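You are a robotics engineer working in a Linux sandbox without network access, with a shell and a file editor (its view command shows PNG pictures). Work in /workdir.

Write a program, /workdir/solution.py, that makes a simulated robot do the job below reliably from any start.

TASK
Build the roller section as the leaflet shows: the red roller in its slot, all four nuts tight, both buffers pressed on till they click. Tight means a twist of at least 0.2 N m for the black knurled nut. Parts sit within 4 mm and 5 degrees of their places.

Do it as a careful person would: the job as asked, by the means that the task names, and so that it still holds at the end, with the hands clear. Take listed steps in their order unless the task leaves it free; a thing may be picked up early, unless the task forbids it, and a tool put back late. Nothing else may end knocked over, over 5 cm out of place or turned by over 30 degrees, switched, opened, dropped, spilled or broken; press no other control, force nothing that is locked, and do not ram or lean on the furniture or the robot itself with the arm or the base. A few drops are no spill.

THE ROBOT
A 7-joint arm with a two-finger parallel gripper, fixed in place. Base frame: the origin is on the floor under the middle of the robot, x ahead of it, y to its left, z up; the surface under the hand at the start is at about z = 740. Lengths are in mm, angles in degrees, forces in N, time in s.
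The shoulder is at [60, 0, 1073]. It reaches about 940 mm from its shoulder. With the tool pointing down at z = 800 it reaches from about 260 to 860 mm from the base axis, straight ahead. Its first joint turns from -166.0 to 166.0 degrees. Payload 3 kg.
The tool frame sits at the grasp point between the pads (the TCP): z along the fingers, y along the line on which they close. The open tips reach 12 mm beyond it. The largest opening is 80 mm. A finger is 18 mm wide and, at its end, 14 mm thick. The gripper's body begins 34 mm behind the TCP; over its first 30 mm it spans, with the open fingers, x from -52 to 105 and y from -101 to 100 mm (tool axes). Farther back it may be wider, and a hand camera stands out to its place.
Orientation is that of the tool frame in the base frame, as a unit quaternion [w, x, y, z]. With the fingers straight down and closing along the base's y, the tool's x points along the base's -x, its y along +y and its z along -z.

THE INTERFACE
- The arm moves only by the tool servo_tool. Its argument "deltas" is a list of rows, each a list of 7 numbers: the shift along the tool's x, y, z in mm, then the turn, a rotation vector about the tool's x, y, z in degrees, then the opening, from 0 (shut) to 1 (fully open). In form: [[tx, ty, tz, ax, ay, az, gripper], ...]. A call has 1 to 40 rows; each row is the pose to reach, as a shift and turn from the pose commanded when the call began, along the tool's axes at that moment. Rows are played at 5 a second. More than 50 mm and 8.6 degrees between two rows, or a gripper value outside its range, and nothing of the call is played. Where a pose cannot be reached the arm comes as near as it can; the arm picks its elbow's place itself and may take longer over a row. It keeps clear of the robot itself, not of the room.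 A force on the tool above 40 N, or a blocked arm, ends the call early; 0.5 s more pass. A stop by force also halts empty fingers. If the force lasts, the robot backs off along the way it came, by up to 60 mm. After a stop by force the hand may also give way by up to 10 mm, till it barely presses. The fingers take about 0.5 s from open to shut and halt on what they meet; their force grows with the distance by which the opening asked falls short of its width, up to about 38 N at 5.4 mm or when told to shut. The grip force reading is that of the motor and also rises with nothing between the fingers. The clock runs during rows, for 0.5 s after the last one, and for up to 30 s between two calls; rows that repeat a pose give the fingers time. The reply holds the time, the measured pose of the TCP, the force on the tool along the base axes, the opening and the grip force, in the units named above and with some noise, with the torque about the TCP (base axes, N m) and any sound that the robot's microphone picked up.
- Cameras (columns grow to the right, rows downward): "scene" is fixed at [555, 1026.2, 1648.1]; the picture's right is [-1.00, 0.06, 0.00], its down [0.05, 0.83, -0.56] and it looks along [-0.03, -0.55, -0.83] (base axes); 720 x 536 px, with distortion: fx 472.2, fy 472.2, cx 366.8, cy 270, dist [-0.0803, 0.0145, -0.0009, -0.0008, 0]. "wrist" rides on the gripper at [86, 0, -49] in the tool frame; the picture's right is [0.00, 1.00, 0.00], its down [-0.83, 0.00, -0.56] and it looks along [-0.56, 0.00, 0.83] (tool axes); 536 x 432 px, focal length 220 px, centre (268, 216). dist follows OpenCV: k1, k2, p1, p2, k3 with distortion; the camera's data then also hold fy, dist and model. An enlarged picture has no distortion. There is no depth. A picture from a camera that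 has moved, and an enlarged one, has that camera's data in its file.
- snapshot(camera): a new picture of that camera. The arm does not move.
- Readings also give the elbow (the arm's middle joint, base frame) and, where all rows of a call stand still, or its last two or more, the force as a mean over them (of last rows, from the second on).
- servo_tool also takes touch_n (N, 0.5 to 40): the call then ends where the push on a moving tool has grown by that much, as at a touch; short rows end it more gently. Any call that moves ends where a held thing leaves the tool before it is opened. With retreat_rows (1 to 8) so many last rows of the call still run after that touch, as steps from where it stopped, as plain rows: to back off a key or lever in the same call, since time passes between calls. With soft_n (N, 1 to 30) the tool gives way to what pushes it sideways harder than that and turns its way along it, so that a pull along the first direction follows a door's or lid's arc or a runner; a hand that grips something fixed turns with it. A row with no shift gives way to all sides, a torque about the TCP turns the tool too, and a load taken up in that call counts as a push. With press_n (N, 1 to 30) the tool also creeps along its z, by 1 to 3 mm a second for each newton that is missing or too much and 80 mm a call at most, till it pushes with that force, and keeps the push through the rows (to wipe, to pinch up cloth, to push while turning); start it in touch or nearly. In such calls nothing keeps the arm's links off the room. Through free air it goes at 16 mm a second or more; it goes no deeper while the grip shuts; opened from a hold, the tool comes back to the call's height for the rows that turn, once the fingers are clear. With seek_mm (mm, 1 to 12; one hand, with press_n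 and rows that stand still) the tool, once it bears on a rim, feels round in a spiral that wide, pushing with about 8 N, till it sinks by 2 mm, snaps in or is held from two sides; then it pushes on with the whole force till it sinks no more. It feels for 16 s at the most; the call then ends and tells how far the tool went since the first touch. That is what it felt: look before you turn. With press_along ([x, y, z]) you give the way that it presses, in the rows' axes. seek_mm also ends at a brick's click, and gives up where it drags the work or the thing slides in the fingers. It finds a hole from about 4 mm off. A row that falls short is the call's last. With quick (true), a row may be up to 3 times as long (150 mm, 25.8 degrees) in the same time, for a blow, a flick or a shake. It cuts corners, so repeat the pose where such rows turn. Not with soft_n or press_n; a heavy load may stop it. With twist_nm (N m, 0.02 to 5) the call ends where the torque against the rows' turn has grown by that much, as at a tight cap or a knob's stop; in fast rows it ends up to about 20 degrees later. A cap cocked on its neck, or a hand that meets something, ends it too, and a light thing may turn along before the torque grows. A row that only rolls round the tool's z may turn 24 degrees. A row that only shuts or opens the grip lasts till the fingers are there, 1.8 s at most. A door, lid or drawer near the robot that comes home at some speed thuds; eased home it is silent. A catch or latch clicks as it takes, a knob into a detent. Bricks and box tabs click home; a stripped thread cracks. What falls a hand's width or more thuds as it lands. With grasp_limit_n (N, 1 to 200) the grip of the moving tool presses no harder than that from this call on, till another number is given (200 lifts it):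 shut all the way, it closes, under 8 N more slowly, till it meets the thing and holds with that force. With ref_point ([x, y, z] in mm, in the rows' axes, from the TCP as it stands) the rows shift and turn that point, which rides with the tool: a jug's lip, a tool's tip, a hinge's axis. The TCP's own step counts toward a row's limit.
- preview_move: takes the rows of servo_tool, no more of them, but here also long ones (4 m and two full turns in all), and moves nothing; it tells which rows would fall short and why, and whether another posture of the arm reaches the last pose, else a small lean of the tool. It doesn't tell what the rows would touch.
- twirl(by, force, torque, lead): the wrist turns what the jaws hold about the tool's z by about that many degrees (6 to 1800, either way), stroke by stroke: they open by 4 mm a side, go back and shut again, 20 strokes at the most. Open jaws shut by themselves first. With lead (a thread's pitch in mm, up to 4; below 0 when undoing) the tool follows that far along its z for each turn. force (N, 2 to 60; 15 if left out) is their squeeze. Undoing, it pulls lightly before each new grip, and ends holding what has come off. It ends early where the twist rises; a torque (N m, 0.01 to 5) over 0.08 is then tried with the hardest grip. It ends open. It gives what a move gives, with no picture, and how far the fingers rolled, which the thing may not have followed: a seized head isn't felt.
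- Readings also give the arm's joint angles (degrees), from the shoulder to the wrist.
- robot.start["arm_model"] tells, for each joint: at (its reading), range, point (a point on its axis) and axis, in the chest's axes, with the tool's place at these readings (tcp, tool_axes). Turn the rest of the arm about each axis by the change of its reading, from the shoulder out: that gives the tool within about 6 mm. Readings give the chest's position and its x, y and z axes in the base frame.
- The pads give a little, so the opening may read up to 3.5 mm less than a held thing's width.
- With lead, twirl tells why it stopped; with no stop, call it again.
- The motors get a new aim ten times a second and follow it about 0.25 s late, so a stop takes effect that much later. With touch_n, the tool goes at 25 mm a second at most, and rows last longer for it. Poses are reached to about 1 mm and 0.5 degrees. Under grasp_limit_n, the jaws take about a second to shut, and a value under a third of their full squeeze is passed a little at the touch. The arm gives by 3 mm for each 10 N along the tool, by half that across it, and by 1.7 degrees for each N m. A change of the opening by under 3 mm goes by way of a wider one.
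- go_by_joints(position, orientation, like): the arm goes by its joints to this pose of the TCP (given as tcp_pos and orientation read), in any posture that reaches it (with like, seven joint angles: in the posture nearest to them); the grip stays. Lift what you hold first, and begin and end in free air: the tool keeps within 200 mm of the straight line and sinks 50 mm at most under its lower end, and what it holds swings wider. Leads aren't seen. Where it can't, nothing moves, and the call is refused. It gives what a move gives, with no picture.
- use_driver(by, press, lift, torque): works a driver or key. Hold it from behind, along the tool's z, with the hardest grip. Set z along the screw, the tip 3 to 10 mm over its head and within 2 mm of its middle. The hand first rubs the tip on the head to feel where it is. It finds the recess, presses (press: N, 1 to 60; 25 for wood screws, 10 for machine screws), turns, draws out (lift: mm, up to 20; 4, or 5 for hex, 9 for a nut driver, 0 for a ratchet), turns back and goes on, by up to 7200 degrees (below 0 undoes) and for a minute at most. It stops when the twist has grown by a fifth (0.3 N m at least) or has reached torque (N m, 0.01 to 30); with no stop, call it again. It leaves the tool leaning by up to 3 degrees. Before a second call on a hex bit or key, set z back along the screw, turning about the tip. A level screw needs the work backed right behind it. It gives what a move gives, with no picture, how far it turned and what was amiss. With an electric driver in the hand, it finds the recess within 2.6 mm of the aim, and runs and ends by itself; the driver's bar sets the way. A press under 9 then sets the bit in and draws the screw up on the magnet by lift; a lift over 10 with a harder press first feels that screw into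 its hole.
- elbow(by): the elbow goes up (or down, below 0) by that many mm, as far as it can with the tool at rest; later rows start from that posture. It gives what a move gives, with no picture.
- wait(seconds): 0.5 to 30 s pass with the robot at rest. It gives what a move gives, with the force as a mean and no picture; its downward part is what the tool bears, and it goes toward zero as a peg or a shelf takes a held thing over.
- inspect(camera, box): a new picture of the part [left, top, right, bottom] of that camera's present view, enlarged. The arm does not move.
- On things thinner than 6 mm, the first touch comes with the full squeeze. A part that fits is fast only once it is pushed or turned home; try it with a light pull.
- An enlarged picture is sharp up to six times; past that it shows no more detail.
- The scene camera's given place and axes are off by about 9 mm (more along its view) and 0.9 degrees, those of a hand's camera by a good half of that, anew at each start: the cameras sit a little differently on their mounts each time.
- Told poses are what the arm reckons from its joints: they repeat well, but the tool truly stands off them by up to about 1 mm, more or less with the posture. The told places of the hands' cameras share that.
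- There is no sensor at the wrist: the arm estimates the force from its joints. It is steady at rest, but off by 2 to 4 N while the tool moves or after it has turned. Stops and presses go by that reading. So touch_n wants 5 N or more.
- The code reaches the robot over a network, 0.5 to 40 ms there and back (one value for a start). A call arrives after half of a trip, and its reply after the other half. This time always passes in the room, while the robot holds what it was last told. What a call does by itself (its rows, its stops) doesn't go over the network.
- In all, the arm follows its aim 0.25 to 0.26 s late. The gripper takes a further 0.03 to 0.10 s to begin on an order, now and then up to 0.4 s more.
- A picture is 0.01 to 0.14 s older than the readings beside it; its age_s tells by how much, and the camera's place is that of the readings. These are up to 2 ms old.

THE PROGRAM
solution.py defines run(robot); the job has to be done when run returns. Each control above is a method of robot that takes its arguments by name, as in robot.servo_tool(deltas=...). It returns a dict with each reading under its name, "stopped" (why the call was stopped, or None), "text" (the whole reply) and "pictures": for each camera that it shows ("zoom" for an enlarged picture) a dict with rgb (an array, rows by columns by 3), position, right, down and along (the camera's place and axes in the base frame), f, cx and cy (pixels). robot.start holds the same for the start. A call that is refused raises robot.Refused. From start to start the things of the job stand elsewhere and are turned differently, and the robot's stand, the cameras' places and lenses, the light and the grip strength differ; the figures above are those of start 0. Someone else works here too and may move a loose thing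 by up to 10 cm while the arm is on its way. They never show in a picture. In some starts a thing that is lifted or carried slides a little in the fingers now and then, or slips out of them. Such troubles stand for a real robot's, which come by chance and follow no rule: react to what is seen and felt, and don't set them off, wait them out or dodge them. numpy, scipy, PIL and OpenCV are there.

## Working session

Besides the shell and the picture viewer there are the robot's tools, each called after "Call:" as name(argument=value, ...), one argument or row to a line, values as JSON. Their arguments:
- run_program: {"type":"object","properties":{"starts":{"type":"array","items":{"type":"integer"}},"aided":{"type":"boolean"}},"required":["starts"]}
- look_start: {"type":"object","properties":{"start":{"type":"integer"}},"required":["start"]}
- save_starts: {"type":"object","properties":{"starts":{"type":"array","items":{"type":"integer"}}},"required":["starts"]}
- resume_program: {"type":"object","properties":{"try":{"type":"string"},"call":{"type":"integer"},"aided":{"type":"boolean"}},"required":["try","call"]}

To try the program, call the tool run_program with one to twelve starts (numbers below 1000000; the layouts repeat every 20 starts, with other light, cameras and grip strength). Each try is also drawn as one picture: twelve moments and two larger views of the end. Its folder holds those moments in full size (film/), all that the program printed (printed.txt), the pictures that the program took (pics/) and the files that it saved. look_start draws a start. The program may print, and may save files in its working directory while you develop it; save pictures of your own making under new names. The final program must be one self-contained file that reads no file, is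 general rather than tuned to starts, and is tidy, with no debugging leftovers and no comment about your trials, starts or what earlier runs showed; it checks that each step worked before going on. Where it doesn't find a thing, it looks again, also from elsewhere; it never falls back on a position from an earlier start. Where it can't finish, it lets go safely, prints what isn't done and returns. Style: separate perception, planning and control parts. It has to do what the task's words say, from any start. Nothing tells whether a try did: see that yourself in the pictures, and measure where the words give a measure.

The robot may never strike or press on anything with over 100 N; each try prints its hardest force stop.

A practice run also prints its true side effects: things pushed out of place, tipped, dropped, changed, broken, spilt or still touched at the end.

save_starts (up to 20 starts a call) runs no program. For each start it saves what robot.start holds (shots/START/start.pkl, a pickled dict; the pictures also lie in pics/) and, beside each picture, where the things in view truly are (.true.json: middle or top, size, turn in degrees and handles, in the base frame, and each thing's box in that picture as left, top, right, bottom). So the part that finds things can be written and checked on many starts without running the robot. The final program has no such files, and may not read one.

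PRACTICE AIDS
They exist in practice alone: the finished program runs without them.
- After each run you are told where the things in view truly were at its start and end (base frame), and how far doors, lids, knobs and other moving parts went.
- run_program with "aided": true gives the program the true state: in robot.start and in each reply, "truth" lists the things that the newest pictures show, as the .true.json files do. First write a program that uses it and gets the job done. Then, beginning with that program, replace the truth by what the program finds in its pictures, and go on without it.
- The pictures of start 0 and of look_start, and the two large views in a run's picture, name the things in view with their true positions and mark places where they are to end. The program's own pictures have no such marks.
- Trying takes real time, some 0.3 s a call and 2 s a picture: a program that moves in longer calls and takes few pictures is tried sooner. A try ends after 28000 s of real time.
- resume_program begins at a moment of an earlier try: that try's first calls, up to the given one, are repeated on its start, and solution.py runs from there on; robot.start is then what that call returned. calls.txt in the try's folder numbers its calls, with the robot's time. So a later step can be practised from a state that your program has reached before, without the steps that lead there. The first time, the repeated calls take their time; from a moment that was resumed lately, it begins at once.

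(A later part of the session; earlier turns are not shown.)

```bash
    nut_z = RAIL_TOP + 2 * BAR.half[2] + NUT.half[2] + NUT_TRAVEL
    groups = (
        ('roller', [(RED_ROLLER if k == red_slot else GREY_ROLLER, (x, 0, AXLE_Z)) for k, x in enumerate(SLOTS)], 29),
        ('bar', [(BAR, (0, side * RAIL_Y, RAIL_TOP + BAR.half[2])) for side in sides], STUD_TOP - RAIL_TOP),
        ('nut', [(NUT, (x, side * RAIL_Y, nut_z)) for side in sides for x in (-STUD_X, STUD_X)], 4.5),
        ('buffer', [(BUFFER, (PIN_X, side * PIN_Y, BLOCK_TOP + BUFFER.half[2])) for side in sides], PIN_TOP - BLOCK_TOP))
    return [Seat(f'{name} {number}', kind, frame @ Pose(place), entry)
            for name, places, entry in groups for number, (kind, place) in enumerate(places, 1)]


class Hold:
    """A way to grip a part: the tool's pose in the part's axes, the width between the pads, and its cost."""

    def __init__(self, width, rise, along=0, pitch=0, lean=0, cost=0, yaw=0, tipped=0):
        def tool(side_lean):
            return Pose(X * along, turn(X * (tipped + side_lean)) @ turn(Y * pitch)) @ tool_pose(Z * rise, yaw)

        self.width, self.tool, self.closed = width, tool(lean), tool(0)
        self.cost = cost + abs(lean) + abs(pitch) / 4


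# A roller is held by its hubs. A bar is held half a slot off its middle, so that a finger fits between two drums.
ROLLER_HOLDS = [Hold(74, 18.5, lean=lean, cost=3 * abs(lean)) for lean in (0, 3, -3)]
CARRYING_HOLDS = {
    GREY_ROLLER: ROLLER_HOLDS,
    RED_ROLLER: ROLLER_HOLDS,
    BAR: [Hold(16, 10, along, lean=lean, cost=cost) for along, cost in ((-32, 0), (32, 8)) for lean in (0, 3, -3, 6, -6)],
    NUT: [Hold(26, rise, pitch=pitch, cost=rise) for rise in (12.5, 14) for pitch in (0, 10, -10, 20, -20)],
    BUFFER: [Hold(24, 16, pitch=pitch) for pitch in (0, 10, -10, 20, -20)]
            + [Hold(24, rise, pitch=pitch, cost=20) for rise in (6, 12) for pitch in (45, -45, 55, -55)]}
BAR_END_HOLDS = [Hold(width, rise + shallow, along, pitch, lean, shallow, tipped=tipped)
                 for width, rise, tipped in ((16, 8, 0), (8, 11, 90)) for shallow in (0, 2, 4) for along in (-189, 189)
                 for pitch in (0, 12, -12, 24, -24) for lean in (0, 7, -7, 14, -14, 21, -21)]


def symmetries(kind):
    """The turns that leave a part looking as it did."""
    if kind is BAR:
        return [Pose(R=turn(180 * axis)) for axis in (0 * X, X, Y, Z)]
    flips = (0,) if kind is BUFFER else (0, 180)
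    return [Pose(R=turn(X * flip) @ turn(np.eye(3)[kind.round_axis] * spin))
            for flip in flips for spin in range(0, 360, 15)]


def ranked(kind, pose, holds, now):
    """The (tool pose, hold) pairs for a part at pose, the least awkward first."""
    options, yaw_now = [], yaw_and_lean(now)[0]
    for symmetry, hold in itertools.product(symmetries(kind), holds):
        tool = pose @ symmetry @ hold.tool
        if tool.z[2] < -0.55:
            yaw, lean = yaw_and_lean(tool)
            roll = abs(yaw - heading(tool.p - SHOULDER) - ROLL_MIDDLE)
            cost = hold.cost + np.linalg.norm(lean) + abs(yaw - yaw_now) / 60 + max(0, roll - 100) / 3
            options.append((cost, tool, hold))
    return [option[1:] for option in sorted(options, key=lambda option: option[0])]


class Grasp:
    def __init__(self, tool, hold, opening):
        self.tool, self.hold, self.opening = tool, hold, opening


def grasps(world, part, holds, now, was=None):
    """Yields the grasps that the hand has room for. A part that is only imagined there gives its real self as was."""
    solids = world.solids(without=was or part)
    for tool, hold in ranked(part.kind, part.pose, holds, now):
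        for opening in sorted({min(hold.width + spare, FULL_OPENING) for spare in (16, 9)}, reverse=True):
            if world.open_approach(tool, opening, solids) and body_clears(tool, part):
                yield Grasp(tool, hold, opening)
                break


def body_clears(tool, part):
    skin, keep = hand_skin(FULL_OPENING)
    return part.solids()[0].distance(tool(skin[keep > 1])).min() > 2


class Grip:
    """How a part sits in the hand: a hold as it was measured."""

    def __init__(self, kind, tool, width):
        self.kind, self.tool, self.width, self.cost = kind, tool, width, 0

    release = property(lambda self: min(self.width + 9, FULL_OPENING))

    def load(self):
        return Part(self.kind, self.tool.inverse())


def plan_placing(world, seat, grip, now, was=None):
    """The tool's pose that brings the gripped part to its seat, or None."""
    solids, above = world.solids(without=was), 8 if seat.kind is BAR else 1
    for tool, _ in ranked(seat.kind, seat.pose, [grip], now):
        if all(world.clearance(tool.shifted(Z * rise), grip.release, solids) > 0 for rise in (above, 40)):
            return tool
    return None


def plan_pick(world, part, seat, now, was=None):
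    """A grasp from which the part can go straight to its seat, or None."""
    usable = {}
    for grasp in grasps(world, part, CARRYING_HOLDS[part.kind], now, was):
        if grasp.hold not in usable:
            grip = Grip(part.kind, grasp.hold.closed, grasp.hold.width)
            usable[grasp.hold] = plan_placing(world, seat, grip, now, was or part)
        if usable[grasp.hold]:
            return grasp
    return None


def plan_pull(world, bar, seat, now):
    """For a bar that the hand cannot take by its middle: a grasp of one end, and the tool's poses that pull it
    lengthwise into the open and, if it stands on edge, tip it over. None if there is no such way."""
    solids, on_edge = world.solids(without=bar), abs(bar.pose.z[2]) < 0.7
    for grasp in itertools.islice(grasps(world, bar, BAR_END_HOLDS, now), 6):
        way = bar.pose.x * np.sign(bar.pose.local(grasp.tool.p)[0])
        out, lifted = unit(level(way)), grasp.tool.shifted(Z * 2)
        for distance in range(0, 300, 15):
            pulled, tool = bar.pose.shifted(out * distance), lifted.shifted(out * distance)
            if world.clearance(tool, grasp.hold.width, solids) < 0:
                break
            lying = Part(BAR, upright((*pulled.p[:2], world.frame.p[2] + BAR.half[2]), heading(out)) if on_edge else pulled)
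            if distance < 30 or not plan_pick(world, Part(BAR, lying.pose.shifted(-15 * out)), seat, now, bar):
                continue
            if not on_edge:
                return grasp, [lifted, tool], lying
            tip = tool(Z * 11)
            for rise, roll in itertools.product((20, 26, 34), (40, -40)):
                rolled = tool.turned(way * (roll + rotvec_about(way, tool.z, -Z)), tip).shifted(Z * rise)
                if world.clearance(rolled, grasp.opening, solids) > 0:
                    return grasp, [lifted, tool, tool.shifted(Z * rise), rolled], lying
    return None


def rotvec_about(axis, a, b):
    return shortest_turn(a - axis * (a @ axis), b - axis * (b @ axis)) @ axis


def overview_poses(frame, second):
    """High places from which the hand camera sees the whole bench, looking towards the robot or away from it."""
    inward = unit(level(SHOULDER - frame.p))
    places = ((-200, 90), (280, 130), (40, 150)) if second else ((0, -10), (-260, -30), (290, 50))
    points = [frame((x, 0, 340)) + inward * offset for x, offset in places]
    return [tool_pose(p, heading(p - SHOULDER) + (180 if second else 340)) for p in points]


def calibration_poses(frame):
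    """Low places over both ends of the frame, with the hand turned two ways."""
    yaw = wrap(heading(frame.x), heading(frame.p - SHOULDER) + 270)
    yaw += 0 if abs(yaw - heading(frame.p - SHOULDER) - 270) < 90 else 180
    poses = []
    for end, turned in ((-1, 0), (-1, -90), (1, -90), (1, 0)):
        tool = tool_pose(frame((150 * end, 0, 185)), yaw + turned)
        poses.append(tool.shifted(-25 * tool.x))
    return poses


def inspection_poses(world, part, now):
    """Two places from which the hand camera sees a part well."""
    middle = part.pose.p
    axis = part.pose.x if part.kind is BAR else world.frame.x
    yaw = min((wrap(heading(axis) + flip, heading(middle - SHOULDER) + 260) for flip in (0, 180)),
              key=lambda angle: abs(angle - heading(middle - SHOULDER) - 260))
    solids, poses = world.solids(), []
    for side in (-80, 10):
        over = middle + bearing(yaw) * (100 if part.kind is BAR else 0) + side * world.leaflet.y
        options = [tool_pose(over + Z * rise + unit(level(SHOULDER - over)) * pull, yaw)
                   for pull in (0, 50, 100, 160) for rise in (115, 160, 220)]
        poses += itertools.islice((tool for tool in options if world.clearance(tool, FULL_OPENING, solids) > 12), 1)
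    return poses
E
cat > src/3_control.py <<'E'

# ======================================================================================
# Control
# ======================================================================================


class Arm:
    """Moves the tool and keeps the latest readings."""

    def __init__(self, robot):
        self.robot = robot
        self.opening = robot.start['gripper_width']
        self.note(robot.start)

    def note(self, reply):
        w, x, y, z = reply['orientation']
        self.pose = Pose(reply['tcp_pos'], Rotation.from_quat([x, y, z, w]).as_matrix())
        self.width, self.elbow = reply['gripper_width'], np.array(reply['elbow'])
        self.text, self.stopped = reply['text'], reply['stopped']

    def play(self, poses, **guards):
        """Plays the poses as rows and tells whether nothing stopped them."""
        while poses:
            rows = []
            for pose in poses[:40]:
                row = [*self.pose.local(pose.p), *rotvec(self.pose.R.T @ pose.R), min(self.opening / FULL_OPENING, 1)]
                if np.linalg.norm(row[3:6]) > 170:
                    break
                rows.append([float(value) for value in row])
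            self.note(self.robot.servo_tool(deltas=rows, **guards))
            if self.stopped:
                return False
            poses = poses[len(rows):]
        return True

    def move(self, *stops, step=45.0):
        """Goes through free air by way of the stops."""
        poses = [pose for a, b in zip((self.pose, *stops), stops) for pose in straight(a, b, step)]
        if not self.play(poses + [stops[-1]]):
            raise Trouble(f'a move was stopped: {self.stopped}')
        if apart(self.pose, stops[-1]) > 12:
            raise Trouble('a move fell short')

    def feel(self, goal, step, force):
        """Goes towards goal till it meets that force, and tells how far short of it the tool stayed."""
        self.play(straight(self.pose, goal, step) + [goal], touch_n=force)
        return np.linalg.norm(goal.p - self.pose.p)

    def settle(self, goal, tolerance=0.45):
        """Takes out what is left of the error after a move."""
        for _ in range(3):
            if not self.play(straight(self.pose, goal, 15) + [goal] * 3):
                raise Trouble(f'a move was stopped: {self.stopped}')
            if apart(self.pose, goal) < tolerance:
                break

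    def set_fingers(self, opening):
        self.opening = opening
        self.play([self.pose] * 3)

    def press(self, force, **search):
        """Pushes straight down with that force."""
        self.play([self.pose] * 8, press_n=force, press_along=(self.pose.R.T @ -Z).tolist(), **search)

    def twirl(self, by, torque):
        self.note(self.robot.twirl(by=by, force=15, torque=torque, lead=THREAD_PITCH * np.sign(by)))
        self.opening = self.width

    def raise_elbow(self):
        """Brings the elbow back up if it has drifted to the side."""
        model = posture(self.pose)
        if model and model[0][2] - self.elbow[2] > 6:
            self.note(self.robot.elbow(by=float(model[0][2] - self.elbow[2])))


class Eyes:
    """Takes pictures with the scene camera and the hand camera."""

    def __init__(self, robot, arm):
        self.robot, self.arm = robot, arm
        self.scene = Camera('scene', robot.start['pictures']['scene'])
        self.wrist = Camera('wrist', robot.start['pictures']['wrist'], arm.pose)
        self.bench = np.array([r * bearing(a) + Z * BENCH_Z for r in range(500, 950, 30) for a in range(-60, 90, 3)])

    def view(self, camera, picture):
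        carrier = camera.carrier(picture)
        if camera.on_hand:
            self.arm.pose = carrier
        hand = hand_solids(self.arm.pose, self.arm.width)
        return View(camera, picture, carrier, hand[:1] + hand[len(HAND_BODY):] if camera.on_hand else hand)

    def look(self, camera):
        view = self.view(camera, self.robot.snapshot(camera=camera.name)['pictures'][camera.name])
        view.balance(self.bench)
        return view

    def zoom(self, camera, points, margin=14.0):
        """An enlarged view of the points and so many mm round them, in a list that is empty if they are out of sight."""
        whole = View(camera, camera.picture, self.arm.pose if camera.on_hand else Pose(), [])
        points = points[whole.shows(points)]
        if not len(points):
            return []
        pixels, border = whole.project(points), margin * whole.scale(points)[:, None]
        low, high = (pixels - border).min(axis=0), (pixels + border).max(axis=0)
        size = whole.size * np.clip(((high - low) / whole.size).max(), 1 / 5.5, 1)
        corner = np.clip((low + high - size) / 2, 0, whole.size - size)
        box = [int(value) for value in (*corner, *(corner + size))]
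        return [self.view(camera, self.robot.inspect(camera=camera.name, box=box)['pictures']['zoom'])]
E
cat > src/4_job.py <<'E'

# ======================================================================================
# The job
# ======================================================================================

HIGH_Z, TIGHT_NM, ATTEMPTS = 1110.0, 0.32, 8


class Job:
    def __init__(self, robot):
        self.arm = Arm(robot)
        self.eyes = Eyes(robot, self.arm)
        self.world, self.grip, self.picked_at = None, None, None
        self.seats, self.done, self.surveys = [], [], 0

    # ---- Getting to know the bench ----

    def begin(self):
        """Finds the frame and the leaflet, reads the leaflet and trues up both cameras on the frame."""
        arm, eyes = self.arm, self.eyes
        arm.opening = FULL_OPENING
        arm.move(Pose((*arm.pose.p[:2], max(HIGH_Z, arm.pose.p[2])), arm.pose.R))
        frame = self.find_frame()
        eyes.bench = frame(grid(np.arange(-450, 450, 20), np.arange(-140, 200, 20), (0,)))
        views, leaflet = [], None
        for second in (False, True):
            views += self.overview(frame, second)
            frame = spot_frame(views[-3], Chart(frame, (300, 300), 4)) or frame
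            frame, seen = self.true_up_wrist(views, frame)
            leaflet = find_leaflet(views, Chart(frame, (500, 500), 6))
            if leaflet and seen > 0.6:
                break
        else:
            raise Trouble('the frame and the leaflet could not both be made out')
        self.world = World(frame, leaflet)
        red_slot = self.read_leaflet()
        close = []
        for tool in calibration_poses(frame):
            self.travel(tool)
            end = np.sign(frame.local(tool.p)[0])
            close += [eyes.look(eyes.wrist), *eyes.zoom(eyes.wrist, frame(end * grid((110, 215), (-55, 55), (0,)) + Z * 40))]
        self.world.frame, seen = self.true_up_wrist(views + close, frame)
        if seen < 0.6:
            raise Trouble('the frame could not be measured')
        self.seats = plan_seats(self.world, red_slot)
        self.true_up_scene()
        self.take_stock(views + [eyes.look(eyes.scene)])

    def find_frame(self):
        """Looks for the frame with the scene camera, and failing that with the hand camera from several places."""
        arm, eyes = self.arm, self.eyes
        chart = Chart(upright((400, 0, BENCH_Z)), (700, 1000), 6)
        for azimuth in (None, 0, 40, -40, 80, -80):
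            if azimuth is not None:
                arm.move(tool_pose(SHOULDER * X + 520 * bearing(azimuth) + Z * HIGH_Z, azimuth + 180))
            for camera in (eyes.scene, eyes.wrist):
                frame = spot_frame(eyes.look(camera), chart)
                if frame:
                    return frame
        raise Trouble('the frame is nowhere to be seen')

    def overview(self, frame, second):
        views = []
        for tool in overview_poses(frame, second):
            self.travel(tool)
            views.append(self.eyes.look(self.eyes.wrist))
        return views

    def true_up_wrist(self, views, frame):
        mount = {self.eyes.wrist: (5, 5, 7, 0.6, 0.6, 0.6)}
        return fit_frame(views, upright((*frame.p[:2], BENCH_Z), heading(frame.x)), mount,
                         (10, 10, 0.3, 0.05, 0.05, 2), (14, 10, 7, 4, 2.5, 1.5, 1.5))

    def true_up_scene(self):
        eyes, frame = self.eyes, self.world.frame
        self.travel(overview_poses(frame, False)[0])
        views = [eyes.look(eyes.scene)]
        rough = spot_frame(views[0], Chart(frame, (300, 300), 6)) or frame
        rough, _ = fit_frame(views, rough, {}, (15, 15, 0.1, 0.1, 0.1, 3), (12, 8, 5, 3))
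        eyes.scene.mount = frame @ rough.inverse() @ eyes.scene.mount
        for end in (-1, 1):
            views += eyes.zoom(eyes.scene, frame(grid((30 * end, 225 * end), (-66, 66), (0, 50))))
        fit_frame(views, frame, {eyes.scene: (10, 10, 15, 1, 1, 1)}, np.zeros(6), (8, 5, 3, 2, 1.5))

    def read_leaflet(self):
        eyes, leaflet = self.eyes, self.world.leaflet
        panel = leaflet @ SHEET @ Pose(TOP_VIEW_MIDDLE)
        corners = panel(grid(*[(-half, half) for half in TOP_VIEW_HALF], (0,)))
        for back, rise in ((230, 200), (260, 240), (200, 170)):
            place = panel.p - back * leaflet.y + Z * rise
            self.travel(tool_pose(place, heading(place - SHOULDER) + 345))
            for camera in (eyes.wrist, eyes.scene):
                slot = read_red_slot(eyes.zoom(camera, corners), leaflet)
                if slot is not None:
                    return slot
        raise Trouble('the leaflet could not be read')

    def take_stock(self, views):
        """Notes where the loose parts and the wooden holders are."""
        world = self.world
        chart = Chart(world.frame, (560, 340), 3)
        world.loose = []
        for kind in KINDS:
            missing = kind.count - sum(part.kind is kind for part in world.fitted)
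            world.loose += find_parts(views, kind, missing, chart, world)
        world.wood = Wood([view for view in views if view.camera.on_hand], chart, world.solids())

    def survey(self):
        """Looks over the whole bench again, every other time from other places."""
        self.surveys += 1
        views = self.overview(self.world.frame, self.surveys % 2 == 0)
        self.world.leaflet = find_leaflet(views, Chart(self.world.frame, (500, 500), 6)) or self.world.leaflet
        self.take_stock(views + [self.eyes.look(self.eyes.scene)])

    # ---- Moving about ----

    def travel(self, goal):
        arm = self.arm
        load = self.grip and self.grip.load()
        stops = self.world.route(arm.pose, goal, max(arm.width, arm.opening), load) if self.world else [goal]
        if stops:
            arm.move(*stops, step=30 if load else 45)
        arm.raise_elbow()

    def close_views(self, part, with_scene=False):
        """Enlarged views of a part from where the hand is; a bar gets a whole view and one for each end."""
        eyes, corners = self.eyes, part.corners()
        along = part.kind.faces[0].corners[:, 0]
        pieces = [corners[along * end > 145] for end in (-1, 1)] if part.kind is BAR else [corners]
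        views = [eyes.look(eyes.wrist)] if part.kind is BAR else []
        for camera, piece in itertools.product((eyes.wrist, eyes.scene)[:1 + with_scene], pieces):
            views += eyes.zoom(camera, piece)
        return views

    # ---- Picking up ----

    def fetch(self, seat):
        """Gets a part for the seat into the hand, or at least into a better place."""
        arm, world = self.arm, self.world
        if not any(part.kind is seat.kind for part in world.loose):
            self.survey()
        parts = [part for part in world.loose if part.kind is seat.kind]
        if not parts:
            raise Trouble(f'no loose {seat.kind.name} is in sight')
        parts.sort(key=lambda part: world.leaflet.local(part.pose.p)[1])
        part = next((part for part in parts if plan_pick(world, squared(part, 25), seat, arm.pose)), parts[0])
        views = self.examine(part)
        grasp = plan_pick(world, part, seat, arm.pose)
        if grasp:
            self.grasp(part, grasp, views)
            world.loose.remove(part)
            self.grip, self.picked_at = Grip(part.kind, grasp.hold.closed, grasp.hold.width), arm.pose
            arm.move(arm.pose.shifted(Z * 25), step=10)
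            arm.move(arm.pose.shifted(Z * 60), step=20)
        elif part.kind is BAR:
            self.pull_clear(part, seat, views)
        else:
            raise Trouble(f'the hand has no room to take the {part.kind.name}')

    def examine(self, part):
        """Measures a loose part from close by, and returns the views."""
        world, views = self.world, []
        self.arm.opening = FULL_OPENING
        for tool in inspection_poses(world, part, self.arm.pose):
            self.travel(tool)
            views += self.close_views(part)
        found = measure(views, part, world.solids(without=part))
        if found.seen < part.kind.proof:
            self.lose_track(part)
        part.pose = found.pose
        return views

    def lose_track(self, part):
        self.world.loose = [other for other in self.world.loose if other.kind is not part.kind]
        raise Trouble(f'the {part.kind.name} is not where it was')

    def grasp(self, part, grasp, views):
        """Takes a last look from over the part, goes down and grips it."""
        arm, solids = self.arm, self.world.solids(without=part)
        self.travel(backed(grasp.tool, STANDOFF))
        last = self.eyes.look(self.eyes.wrist)
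        still = refit([last], part.kind, part.pose, (0.7, 0.3), solids, NARROW)
        if still.seen < 0.8 * part.kind.proof:
            self.lose_track(part)
        arm.opening = grasp.opening
        short = arm.feel(backed(grasp.tool, 28), 20, 10)
        if short < 3:
            arm.settle(backed(grasp.tool, 24), 0.7)
            short = arm.feel(grasp.tool, 4, 7)
        if short < 2.5:
            arm.set_fingers(0)
        if short >= 2.5 or abs(arm.width - grasp.hold.width) > 3.8:
            arm.set_fingers(grasp.opening)
            arm.move(backed(grasp.tool, STANDOFF), step=20)
            self.lose_track(part)

    def pull_clear(self, bar, seat, views):
        """Pulls a bar out by its end to where its middle can be gripped."""
        arm = self.arm
        plan = plan_pull(self.world, bar, seat, arm.pose)
        if not plan:
            raise Trouble('the hand has no room to take the bar')
        grasp, stops, lying = plan
        self.grasp(bar, grasp, views)
        try:
            for stop in stops:
                if arm.feel(stop, 5, 15) > 6:
                    raise Trouble('the bar caught on something')
        finally:
            arm.set_fingers(grasp.opening + 8)
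            arm.move(arm.pose.shifted(Z * STANDOFF), step=20)
            self.survey()

    # ---- Putting in ----

    def measure_grip(self, with_scene):
        """Sees how the part sits in the fingers now."""
        grip = self.grip
        if self.arm.width < grip.width / 2:
            raise Trouble(f'the {grip.kind.name} has left the fingers')
        expected = Part(grip.kind, self.arm.pose @ grip.tool.inverse())
        views = self.close_views(expected, with_scene)
        tool = self.arm.pose
        found = refit(views, grip.kind, tool @ grip.tool.inverse(), (2, 1.5), self.world.solids(), WIDE)
        if found.seen < 0.6 * grip.kind.proof:
            raise Trouble(f'the {grip.kind.name} cannot be made out in the fingers')
        grip.tool = found.pose.inverse() @ tool

    def line_up(self, seat):
        """Brings the part over its seat, and returns the tool's pose that would seat it."""
        arm, rise = self.arm, Z * (seat.entry + 7)
        for attempt in range(5):
            goal = plan_placing(self.world, seat, self.grip, arm.pose)
            if not goal:
                self.put_back()
                raise Trouble(f'the {seat.kind.name} sits badly in the fingers')
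            error = apart(arm.pose, goal.shifted(rise), STUD_X if seat.kind is BAR else 30)
            if attempt and error < 0.6:
                break
            if error > 30:
                self.travel(goal.shifted(rise + Z * 35))
            arm.settle(goal.shifted(rise), 0.35)
            self.measure_grip(with_scene=True)
        return plan_placing(self.world, seat, self.grip, arm.pose) or goal

    def place(self, seat):
        """Lowers the part into its seat and lets go."""
        goal = self.line_up(seat)
        lower = {BAR: self.lower_bar, NUT: self.lower_nut, BUFFER: self.lower_buffer}.get(seat.kind, self.lower_roller)
        if not lower(goal, seat):
            self.arm.move(goal.shifted(Z * (seat.entry + 10)), step=8)
            raise Trouble(f'{seat.name} did not go down into its place')
        self.let_go()

    def lower_roller(self, goal, seat):
        return self.arm.feel(goal.shifted(Z * 12), 5, 7) < 3 and self.arm.feel(goal, 2, 7) < 2

    def lower_bar(self, goal, seat):
        """Goes down onto the studs, and then a little outwards so that the bar passes the rollers' hubs."""
        arm, frame = self.arm, self.world.frame
        if arm.feel(goal.shifted(Z * 10), 2, 7) > 2:
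            return False
        self.measure_grip(with_scene=True)
        holes = seat.pose.local((arm.pose @ self.grip.tool.inverse())([X * STUD_X, -X * STUD_X]))
        if holes[:, 2].max() > seat.entry - 4:
            return False
        outward = frame.y * np.sign(frame.local(seat.pose.p)[1]) * 0.8
        arm.feel(goal.shifted(outward + Z * 9), 1, 7)
        arm.feel(goal.shifted(outward + Z * 5), 1, 7)
        return True

    def lower_nut(self, goal, seat):
        if self.arm.feel(goal, 1.5, 6) > 2.5:
            self.arm.press(8, seek_mm=4)
        return self.arm.pose.p[2] - goal.p[2] < 2.5

    def lower_buffer(self, goal, seat):
        """Presses the buffer on till it clicks."""
        arm = self.arm
        arm.feel(goal.shifted(-Z * 3), 1.5, 9)
        for force, search in ((10, {'seek_mm': 4}), (20, {}), (30, {})):
            if 'snap' in arm.text or 'click' in arm.text:
                break
            if not search or arm.pose.p[2] - goal.p[2] > 8:
                arm.press(force, **search)
        return 'snap' in arm.text or 'click' in arm.text

    def let_go(self):
        self.arm.set_fingers(self.grip.release)
        self.grip = None
        self.arm.move(self.arm.pose.shifted(Z * 20), self.arm.pose.shifted(Z * 60), step=15)

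    def put_back(self):
        """Sets the held part down where it was taken from."""
        kind = self.grip.kind
        self.travel(self.picked_at.shifted(Z * STANDOFF))
        self.arm.feel(self.picked_at, 3, 7)
        self.let_go()
        self.world.loose = [other for other in self.world.loose if other.kind is not kind]

    def tighten(self, seat):
        """Runs the nut down its stud till the twist shows that it is tight."""
        arm = self.arm
        grip = Grip(NUT, tool_pose(Z * 11, 0), 26)
        tool = plan_placing(self.world, seat, grip, arm.pose)
        if not tool:
            raise Trouble(f'the hand has no room to turn {seat.name}')
        self.travel(tool.shifted(Z * 30))
        arm.opening = grip.release + 3
        arm.settle(tool.shifted(Z * 14))
        arm.feel(tool, 3, 7)
        for _ in range(4):
            arm.twirl(1440, TIGHT_NM)
            if 'stopped' in arm.text or arm.pose.p[2] < tool.p[2] - NUT_TRAVEL - 3:
                break
        tight = 'rose to the torque' in arm.text
        arm.move(arm.pose.shifted(Z * 20), arm.pose.shifted(Z * 60), step=15)
        if not tight:
            raise Trouble(f'{seat.name} did not come tight')

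    def check(self, seat, pose):
        """The part as seen near pose, if it lies there within tolerance."""
        kind = seat.kind
        views = self.close_views(Part(kind, pose), with_scene=True)
        found = refit(views, kind, pose, (2, 3), self.world.solids(), WIDE)
        off, tilt = np.linalg.norm(found.pose.p - pose.p), np.linalg.norm(rotvec(pose.R.T @ found.pose.R))
        print(seat.name, pose.local(found.pose.p), rotvec(pose.R.T @ found.pose.R), found.seen)
        if found.seen < 0.6 * kind.proof or off > 2.5 or tilt > 4:
            self.world.loose = [other for other in self.world.loose if other.kind is not kind]
            raise Trouble(f'{seat.name} is not in its place')
        return Part(kind, pose)

    def install(self, seat):
        while not self.grip:
            self.fetch(seat)
        self.place(seat)
        part = self.check(seat, seat.pose)
        if seat.kind is NUT:
            self.tighten(seat)
            part = self.check(seat, seat.pose.shifted(-Z * NUT_TRAVEL))
        self.world.fitted.append(part)

    def recover(self):
        """After trouble: notes whether the part is still held, and gets the hand into the open."""
        arm = self.arm
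        if self.grip and arm.width < self.grip.width / 2:
            self.world.loose = [other for other in self.world.loose if other.kind is not self.grip.kind]
            self.grip = None
        lowest = self.world.frame.p[2] + 130
        if arm.pose.p[2] < lowest:
            arm.feel(Pose((*arm.pose.p[:2], lowest), arm.pose.R), 10, 25)

    def build(self):
        self.begin()
        for seat in self.seats:
            for _ in range(ATTEMPTS):
                try:
                    self.install(seat)
                    self.done.append(seat)
                    break
                except Trouble as trouble:
                    print(f'{seat.name}: {trouble}')
                    self.recover()
            else:
                raise Trouble(f'{seat.name} could not be fitted')
        self.travel(overview_poses(self.world.frame, False)[0])


def run(robot):
    job = Job(robot)
    try:
        job.build()
    except Trouble as trouble:
        print(f'Stopped: {trouble}')
E
python3 - <<'E'
p='/workdir/dev/rec.py'; s=open(p).read()
s=s.replace("class _Rec:","""_trace = open('trace.txt', 'w'); _print = print
def print(*a, **k):
    _print(*a, file=_trace, flush=True); _print(*a) if not str(a[0]).startswith(('   ', '~')) else None
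class _Rec:""")
s+='''

def _spy(name, show):
    f = globals()[name]
    def g(*a, **k):
        t = _time.time(); r = f(*a, **k)
        try: print('~', name, show(r, *a), '(%.1fs)' % (_time.time() - t))
        except Exception as e: print('~', name, 'spy', repr(e))
        return r
    globals()[name] = g
def _pp(p): return f'{p.kind.name} {p.pose.p} x{p.pose.x} z{p.pose.z} seen {p.seen:.2f}'
def _pg(g): return g and f'tool {g.tool.p} yaw/lean {yaw_and_lean(g.tool)} open {g.opening} w {g.hold.width}'
_spy('find_parts', lambda r, *a: ''.join('\\n~     ' + _pp(p) for p in r))
_spy('measure', lambda r, *a: _pp(r))
_spy('plan_pick', lambda r, *a: _pg(r))
_spy('plan_pull', lambda r, *a: r and (_pg(r[0]), [s.p for s in r[1]]))
_spy('fit_frame', lambda r, v, f, c, *a: (r[0].p, heading(r[0].x), r[1], [k.mount.p for k in c]))
_spy('find_leaflet', lambda r, *a: r and (r.p, heading(r.x)))
def _spym(name, after=None):
    f = getattr(Job, name)
    def g(self, *a, **k):
        print('~ ==', name, getattr(a[0], 'name', '') if a else '', 'real %.0f' % (_time.time() - REC.t0)); r = f(self, *a, **k)
        if after: print('~', name, after(self))
        return r
    setattr(Job, name, g)
for _n in ('fetch', 'place', 'tighten', 'survey', 'pull_clear', 'put_back', 'recover'): _spym(_n)
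_spym('measure_grip', lambda j: (j.grip.tool.inverse().p, rotvec(DOWN @ j.grip.tool.R.T), 'part', (j.arm.pose @ j.grip.tool.inverse()).p))
'''
open(p,'w').write(s)
E
./build.sh dev/rec.py
```

```text
1477 solution.py
```

Call:
run_program(
  starts=[1],
)

```text
start 1: the program ran to its end; ended at 450 s after 290 calls; force stops 0; side effects: none; picture: runs/010_start1/film.png
truly, at the start (base frame, mm): grey drum roller middle [555.0, -428.0, 770.0], turned 90.0 degrees; grey drum roller middle [555.0, -292.0, 770.0], turned 90.0 degrees; grey drum roller middle [705.0, -464.0, 770.0], turned 90.0 degrees; red brake roller middle [555.0, -360.0, 770.0], turned 90.0 degrees; grey drum roller middle [705.0, -396.0, 770.0], turned 90.0 degrees; blue keeper bar middle [591.0, 23.0, 758.0], turned 87.0 degrees; blue keeper bar middle [535.0, 29.0, 758.0], turned 88.0 degrees; black knurled nut middle [754.0, 217.0, 753.0], turned 85.0 degrees; black knurled nut middle [729.0, 274.0, 753.0], turned 95.0 degrees; yellow end buffer middle [758.0, 325.0, 768.0], turned 81.0 degrees; black knurled nut middle [702.0, 206.0, 753.0], turned 91.0 degrees; black knurled nut middle [685.0, 260.0, 753.0], turned 90.0 degrees; yellow end buffer middle [692.0, 330.0, 768.0], turned 83.0 degrees; leaflet middle [392.0, -70.0, 873.0], turned 89.0 degrees
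truly, at the end (base frame, mm): grey drum roller middle [555.0, -428.0, 770.0], turned 90.0 degrees; grey drum roller middle [705.0, -85.0, 782.0], turned 90.0 degrees; grey drum roller middle [706.0, -213.0, 782.0], turned 90.0 degrees; red brake roller middle [706.0, -21.0, 782.0], turned 90.0 degrees; grey drum roller middle [705.0, -149.0, 782.0], turned 90.0 degrees; blue keeper bar middle [591.0, 23.0, 758.0], turned 87.0 degrees; blue keeper bar middle [535.0, 29.0, 758.0], turned 88.0 degrees; black knurled nut middle [754.0, 217.0, 753.0], turned 85.0 degrees; black knurled nut middle [729.0, 274.0, 753.0], turned 95.0 degrees; yellow end buffer middle [758.0, 325.0, 768.0], turned 81.0 degrees; black knurled nut middle [702.0, 206.0, 753.0], turned 91.0 degrees; black knurled nut middle [685.0, 260.0, 753.0], turned 90.0 degrees; yellow end buffer middle [692.0, 330.0, 768.0], turned 83.0 degrees; leaflet middle [392.0, -70.0, 873.0], turned 89.0 degrees
roller 1 [ 0.11 -1.4   1.08] [-0.17 -0.   -0.27] 0.611336032388664
roller 2 [ 0.14 -0.8   0.75] [-0.19  0.   -0.19] 0.6363636363636364
roller 3: the grey roller is not where it was
roller 3: the grey roller is not where it was
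roller 3 [-0.32 -0.94  1.07] [-0.09 -0.   -0.08] 0.7135922330097088
roller 4: the red roller sits badly in the fingers
roller 4: the red roller sits badly in the fingers
roller 4 [ 0.47 -2.22  0.63] [-0.06 -0.   -0.08] 0.824390243902439
Traceback (most recent call last):
  File "solution.py", line 1447, in run
    try: _run(REC)
         ~~~~^^^^^
  File "solution.py", line 1416, in run
    job.build()
    ~~~~~~~~~^^
  File "solution.py", line 1402, in build
    self.install(seat)
    ~~~~~~~~~~~~^^^^^^
  File "solution.py", line 1379, in install
    self.fetch(seat)
    ~~~~~~~~~~^^^^^^
  File "solution.py", line 1472, in g
    print('~ ==', name, getattr(a[0], 'name', '') if a else '', 'real %.0f' % (_time.time() - REC.t0)); r = f(self, *a, **k)
                                                                                                            ~^^^^^^^^^^^^^^^
  File "solution.py", line 1191, in fetch
    views = self.examine(part)
  File "solution.py", line 1211, in examine
    found = measure(views, part, world.solids(without=part))
  File "solution.py", line 1456, in g
    t = _time.time(); r = f(*a, **k)
                          ~^^^^^^^^^
  File "solution.py", line 594, in measure
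    fits = [refit(views, kind, start.pose, (5, 4), solids, WIDE) for start in starts]
            ~~~~~^^^^^^^^^^^^^^^^^^^^^^^^^^^^^^^^^^^^^^^^^^^^^^^
  File "solution.py", line 467, in refit
    return Part(kind, *align(views, kind.faces, pose.nudged, spread, lambda _: solids, reaches))
                       ~~~~~^^^^^^^^^^^^^^^^^^^^^^^^^^^^^^^^^^^^^^^^^^^^^^^^^^^^^^^^^^^^^^^^^^^
  File "solution.py", line 445, in align
    errors = misfit(x)
  File "solution.py", line 443, in misfit
    return np.concatenate([trace.misfit(placed, values[-1] * spread[-1]) for trace in traces])
           ~~~~~~~~~~~~~~^^^^^^^^^^^^^^^^^^^^^^^^^^^^^^^^^^^^^^^^^^^^^^^^^^^^^^^^^^^^^^^^^^^^^
ValueError: need at least one array to concatenate

real time 283.4166941642761
```

```bash
cd /workdir; ls; wc -l src/*.py dev/*.py
```

```text
build.sh
dev
pics
runs
shots
solution.py
src
start0
  267 src/0_geometry.py
  351 src/1_perception.py
  318 src/2_planning.py
  108 src/3_control.py
  374 src/4_job.py
   41 dev/c1.py
   20 dev/c2.py
   35 dev/c3.py
   30 dev/c4.py
   23 dev/c5.py
   14 dev/c6.py
   28 dev/e1.py
   38 dev/e2.py
   26 dev/h1.py
   55 dev/lib0.py
   63 dev/load.py
   20 dev/m1.py
   29 dev/m2.py
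   17 dev/m3.py
    3 dev/m4.py
   14 dev/mont.py
   59 dev/rec.py
   21 dev/t1.py
 1954 total
```

```bash
cd /workdir; cat src/0_geometry.py
```

```text
"""Builds the roller section: five rollers, two keeper bars, four nuts and two buffers.

The file has five parts: geometry (poses and the kit's dimensions), perception,
planning, control, and the job that ties them together.
Lengths are in mm, angles in degrees, forces in N.
"""
import functools
import itertools

import cv2
import numpy as np
from scipy.spatial.transform import Rotation

# ======================================================================================
# Geometry
# ======================================================================================

X, Y, Z = np.eye(3)


class Trouble(Exception):
    """A step did not work out."""


def unit(v):
    v = np.asarray(v, float)
    return v / np.maximum(np.linalg.norm(v, axis=-1, keepdims=True), 1e-9)


def level(v):
    return np.asarray(v, float) * [1, 1, 0]


def turn(rotvec):
    return Rotation.from_rotvec(np.array(rotvec, float), degrees=True).as_matrix()


def rotvec(R):
    return Rotation.from_matrix(R).as_rotvec(degrees=True)


def heading(v):
    return np.degrees(np.arctan2(v[1], v[0]))


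def bearing(angle):
    return np.array([np.cos(np.radians(angle)), np.sin(np.radians(angle)), 0.0])


def wrap(angle, middle=0.0):
    return (angle - middle + 180) % 360 - 180 + middle


def angle_between(a, b):
    return np.degrees(np.arccos(np.clip(unit(a) @ unit(b), -1, 1)))


def shortest_turn(a, b):
    """Rotation vector that takes direction a to direction b."""
    return unit(np.cross(a, b)) * angle_between(a, b)


def grid(xs, ys, zs):
    return np.stack(np.meshgrid(xs, ys, zs, indexing='ij'), axis=-1).reshape(-1, 3).astype(float)


def circle(radius, count=24):
    a = np.arange(count) * 2 * np.pi / count
    return radius * np.column_stack([np.cos(a), np.sin(a), 0 * a])


class Pose:
    """A rigid placement: pose(points) maps local points outward, a @ b chains two."""

    def __init__(self, p=(0, 0, 0), R=None):
        self.p = np.array(p, float)
        self.R = np.eye(3) if R is None else R

    def __call__(self, points):
        return np.asarray(points, float) @ self.R.T + self.p

    def __matmul__(self, other):
        return Pose(self(other.p), self.R @ other.R)

    def local(self, points):
        return (np.asarray(points, float) - self.p) @ self.R

    def inverse(self):
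        return Pose(-self.p @ self.R, self.R.T)

    def shifted(self, by):
        return Pose(self.p + by, self.R)

    def turned(self, by, about=None):
        about = self.p if about is None else about
        return Pose(about + turn(by) @ (self.p - about), turn(by) @ self.R)

    def nudged(self, step):
        """Shifted by step[:3] and turned by step[3:], both in the pose's own axes."""
        return self @ Pose(step[:3], turn(step[3:6]))

    x = property(lambda self: self.R[:, 0])
    y = property(lambda self: self.R[:, 1])
    z = property(lambda self: self.R[:, 2])


def upright(p, yaw=0.0):
    return Pose(p, turn(Z * yaw))


class Solid:
    """A box, or with round_axis a cylinder, for clearance and line-of-sight tests."""

    def __init__(self, pose, half, round_axis=None):
        self.pose, self.half, self.round_axis = pose, np.array(half, float), round_axis

    @staticmethod
    def spanning(pose, low, high, round_axis=None):
        low, high = np.array(low, float), np.array(high, float)
        return Solid(pose @ Pose((low + high) / 2), abs(high - low) / 2, round_axis)

    def distance(self, points):
        q = abs(self.pose.local(points))
        if self.round_axis is None:
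            d = q - self.half
        else:
            k = self.round_axis
            radial = np.linalg.norm(np.delete(q, k, axis=1), axis=1)
            d = np.column_stack([q[:, k] - self.half[k], radial - self.half[k - 1]])
        return np.linalg.norm(np.maximum(d, 0), axis=1) + np.minimum(d.max(axis=1), 0)

    def hides(self, eye, points, grow=0.0):
        start = self.pose.local(eye)
        way = self.pose.local(points) - start
        way[abs(way) < 1e-9] = 1e-9
        a, b = (-self.half - grow - start) / way, (self.half + grow - start) / way
        enter, leave = np.minimum(a, b).max(axis=1), np.maximum(a, b).min(axis=1)
        return (enter < leave) & (leave > 0) & (enter < 1)

    def skin(self, spacing):
        """Points on the surface of the box."""
        q = grid(*[np.linspace(-h, h, int(np.ceil(2 * h / spacing)) + 1) for h in self.half])
        return self.pose(q[(abs(q) > self.half - 1e-6).any(axis=1)])


# The frame's axes: x along the rails towards the buffers, z up from the bench.
BENCH_Z = 740.0
PLATE_HALF, PLATE_TOP = (225.0, 66.0), 6.0
RAIL_Y, RAIL_HALF, RAIL_TOP = 45.0, (200.0, 7.0), 47.0
SLOTS, SLOT_MOUTH, AXLE_Z = 64.0 * np.arange(-2, 3), 6.3, 42.0
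STUD_X, STUD_TOP = 186.0, 66.0
BLOCK_X, BLOCK_HALF_Y, BLOCK_TOP = (204.0, 224.5), 35.5, 50.0
PIN_X, PIN_Y, PIN_TOP = 213.0, 19.0, 68.5
THREAD_PITCH, NUT_TRAVEL = 1.25, 6.5

# The leaflet's axes: x along its foot, y from the foot to the back of its stand, z up.
LEAFLET_HALF, LEAFLET_SHEET, LEAFLET_LEAN, LEAFLET_BASE = 210.0, 300.0, 28.5, 190.0
SHEET = Pose(R=turn(X * (90 - LEAFLET_LEAN)))
TOP_VIEW_MIDDLE, TOP_VIEW_HALF = (128.0, 68.0, 0.0), (76.0, 40.0)


def lathe(profile, count=48):
    return np.vstack([circle(radius, count) + Z * height for radius, height in profile])


def slab(low, high):
    """Corners of a box, with more points between them so that any part of it can be cut off."""
    return grid(*[np.linspace(a, b, int(np.ceil((b - a) / 25)) + 1) for a, b in zip(low, high)])


class Face:
    """A convex shape of one colour, whose outline is sampled at the given spacing."""

    def __init__(self, colour, corners, spacing):
        self.colour, self.corners, self.spacing = colour, corners, spacing
        self.rim = 2 * np.sort(np.ptp(corners, axis=0))[1:].sum()


RAIL_PIECES = list(zip([-RAIL_HALF[0] + 2, *(SLOTS + SLOT_MOUTH)], [*(SLOTS - SLOT_MOUTH), RAIL_HALF[0] - 2]))
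FRAME_FACES = [
    Face('dark', slab((-PLATE_HALF[0], -PLATE_HALF[1], 0), (*PLATE_HALF, PLATE_TOP)), 6),
    Face('steel', slab((BLOCK_X[0], -BLOCK_HALF_Y, BLOCK_TOP), (BLOCK_X[1], BLOCK_HALF_Y, BLOCK_TOP)), 4),
    *[Face('steel', grid(piece, (y - RAIL_HALF[1], y + RAIL_HALF[1]), (RAIL_TOP,)), 4)
      for piece in RAIL_PIECES for y in (-RAIL_Y, RAIL_Y)]]
LEAFLET_FACES = [Face('paper', SHEET(slab((-LEAFLET_HALF, 3, 0), (LEAFLET_HALF, LEAFLET_SHEET, 0))), 8)]


class Kind:
    """A sort of part: how many there are, its size about its middle, the axis it is round about, the shape it
    shows, how much of that outline proves it, and the turns about its x axis in which it can lie."""

    def __init__(self, name, count, half, round_axis, face, proof, attitudes):
        self.name, self.count, self.half, self.round_axis = name, count, np.array(half, float), round_axis
        self.faces, self.proof, self.attitudes = [face], proof, attitudes


DRUM = lathe([(22, -35), (24, -33), (24, 33), (22, 35)]) @ turn(X * 90)
GREY_ROLLER = Kind('grey roller', 4, (24, 37, 24), 1, Face('grey', DRUM, 2), 0.45, (0,))
RED_ROLLER = Kind('red roller', 1, (24, 37, 24), 1, Face('red', DRUM, 2), 0.45, (0,))
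BAR = Kind('keeper bar', 2, (200, 8, 4), None, Face('blue', slab((-200, -8, -4), (200, 8, 4)), 3), 0.55, (0, 90))
NUT = Kind('nut', 4, (13, 13, 5.5), 2, Face('black', lathe([(12.4, -5.5), (12.4, 5.5)]), 1), 0.55, (0, 90))
BUFFER = Kind('buffer', 2, (12, 12, 20), 2, Face('yellow', lathe([(12, -20), (12, 17), (9, 20)]), 1.5), 0.55, (0, 90))
ROLLERS = (GREY_ROLLER, RED_ROLLER)
KINDS = (*ROLLERS, BAR, NUT, BUFFER)


class Part:
    """One part where it was seen, with the share of its outline that the pictures bore out."""

    def __init__(self, kind, pose, seen=0.0):
        self.kind, self.pose, self.seen = kind, pose, seen

    def solids(self):
        if self.kind in ROLLERS:
            return [Solid(self.pose, half, 1) for half in ((24, 35, 24), (11, 37, 11), (4, 52, 4))]
        return [Solid(self.pose, self.kind.half, self.kind.round_axis)]

    def corners(self):
        return self.pose(self.kind.faces[0].corners)

    def overlaps(self, other, views):
        """Whether this part stands on the other's line of sight in most of the views."""
        spine = self.pose(np.linspace(-0.6, 0.6, 7)[:, None] * X * self.kind.half[0])
        eyes = [view.pose.p for view in views if view.shows(spine).any()]
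        return np.mean([other.solids()[0].hides(eye, 2 * spine - eye) for eye in eyes] or [0]) > 0.4


def frame_solids(frame):
    solids = [Solid.spanning(frame, (-PLATE_HALF[0], -PLATE_HALF[1], 0), (*PLATE_HALF, PLATE_TOP)),
              Solid.spanning(frame, (BLOCK_X[0], -BLOCK_HALF_Y, 0), (BLOCK_X[1], BLOCK_HALF_Y, BLOCK_TOP))]
    for side in (-1, 1):
        solids.append(Solid(frame @ Pose((0, side * RAIL_Y, RAIL_TOP / 2)), (*RAIL_HALF, RAIL_TOP / 2)))
        solids.append(Solid(frame @ Pose((PIN_X, side * PIN_Y, PIN_TOP - 10)), (5, 5, 10), 2))
        solids += [Solid(frame @ Pose((x, side * RAIL_Y, STUD_TOP - 10)), (4, 4, 10), 2)
                   for x in (-STUD_X, STUD_X)]
    return solids


def leaflet_solids(leaflet):
    return [Solid.spanning(leaflet @ SHEET, (-LEAFLET_HALF, 0, -20), (LEAFLET_HALF, LEAFLET_SHEET, 0)),
            Solid.spanning(leaflet, (-LEAFLET_HALF, 0, 0), (LEAFLET_HALF, LEAFLET_BASE, 4))]


# The hand, in the tool's axes.
TIP, FULL_OPENING, HAND_CAMERA = 12.0, 80.0, (86.0, 0.0, -49.5)
HAND_BODY = [((-31, -101, -100), (31, 101, -34)),
             ((64, -18, -78), (106, 18, -34)),
             ((30, -10, -125), (90, 10, -70)),
             ((-66, -20, -105), (-35, 20, -52)),
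             ((-50, -90, -165), (50, 60, -100)),
             ((-52, -52, -260), (52, 52, -165))]


def finger_solids(tool, opening):
    solids = []
    for side in (-1, 1):
        inner = side * opening / 2
        solids.append(Solid.spanning(tool, (-9, inner, -8), (9, inner + side * 14.5, TIP)))
        solids.append(Solid.spanning(tool, (-10, inner + side * 4, -21), (10, inner + side * 20, -8)))
        solids.append(Solid.spanning(tool, (-11, inner, -34), (11, inner + side * 27, -21)))
    return solids


def hand_solids(tool, opening):
    return [Solid.spanning(tool, *span) for span in HAND_BODY] + finger_solids(tool, opening)
```

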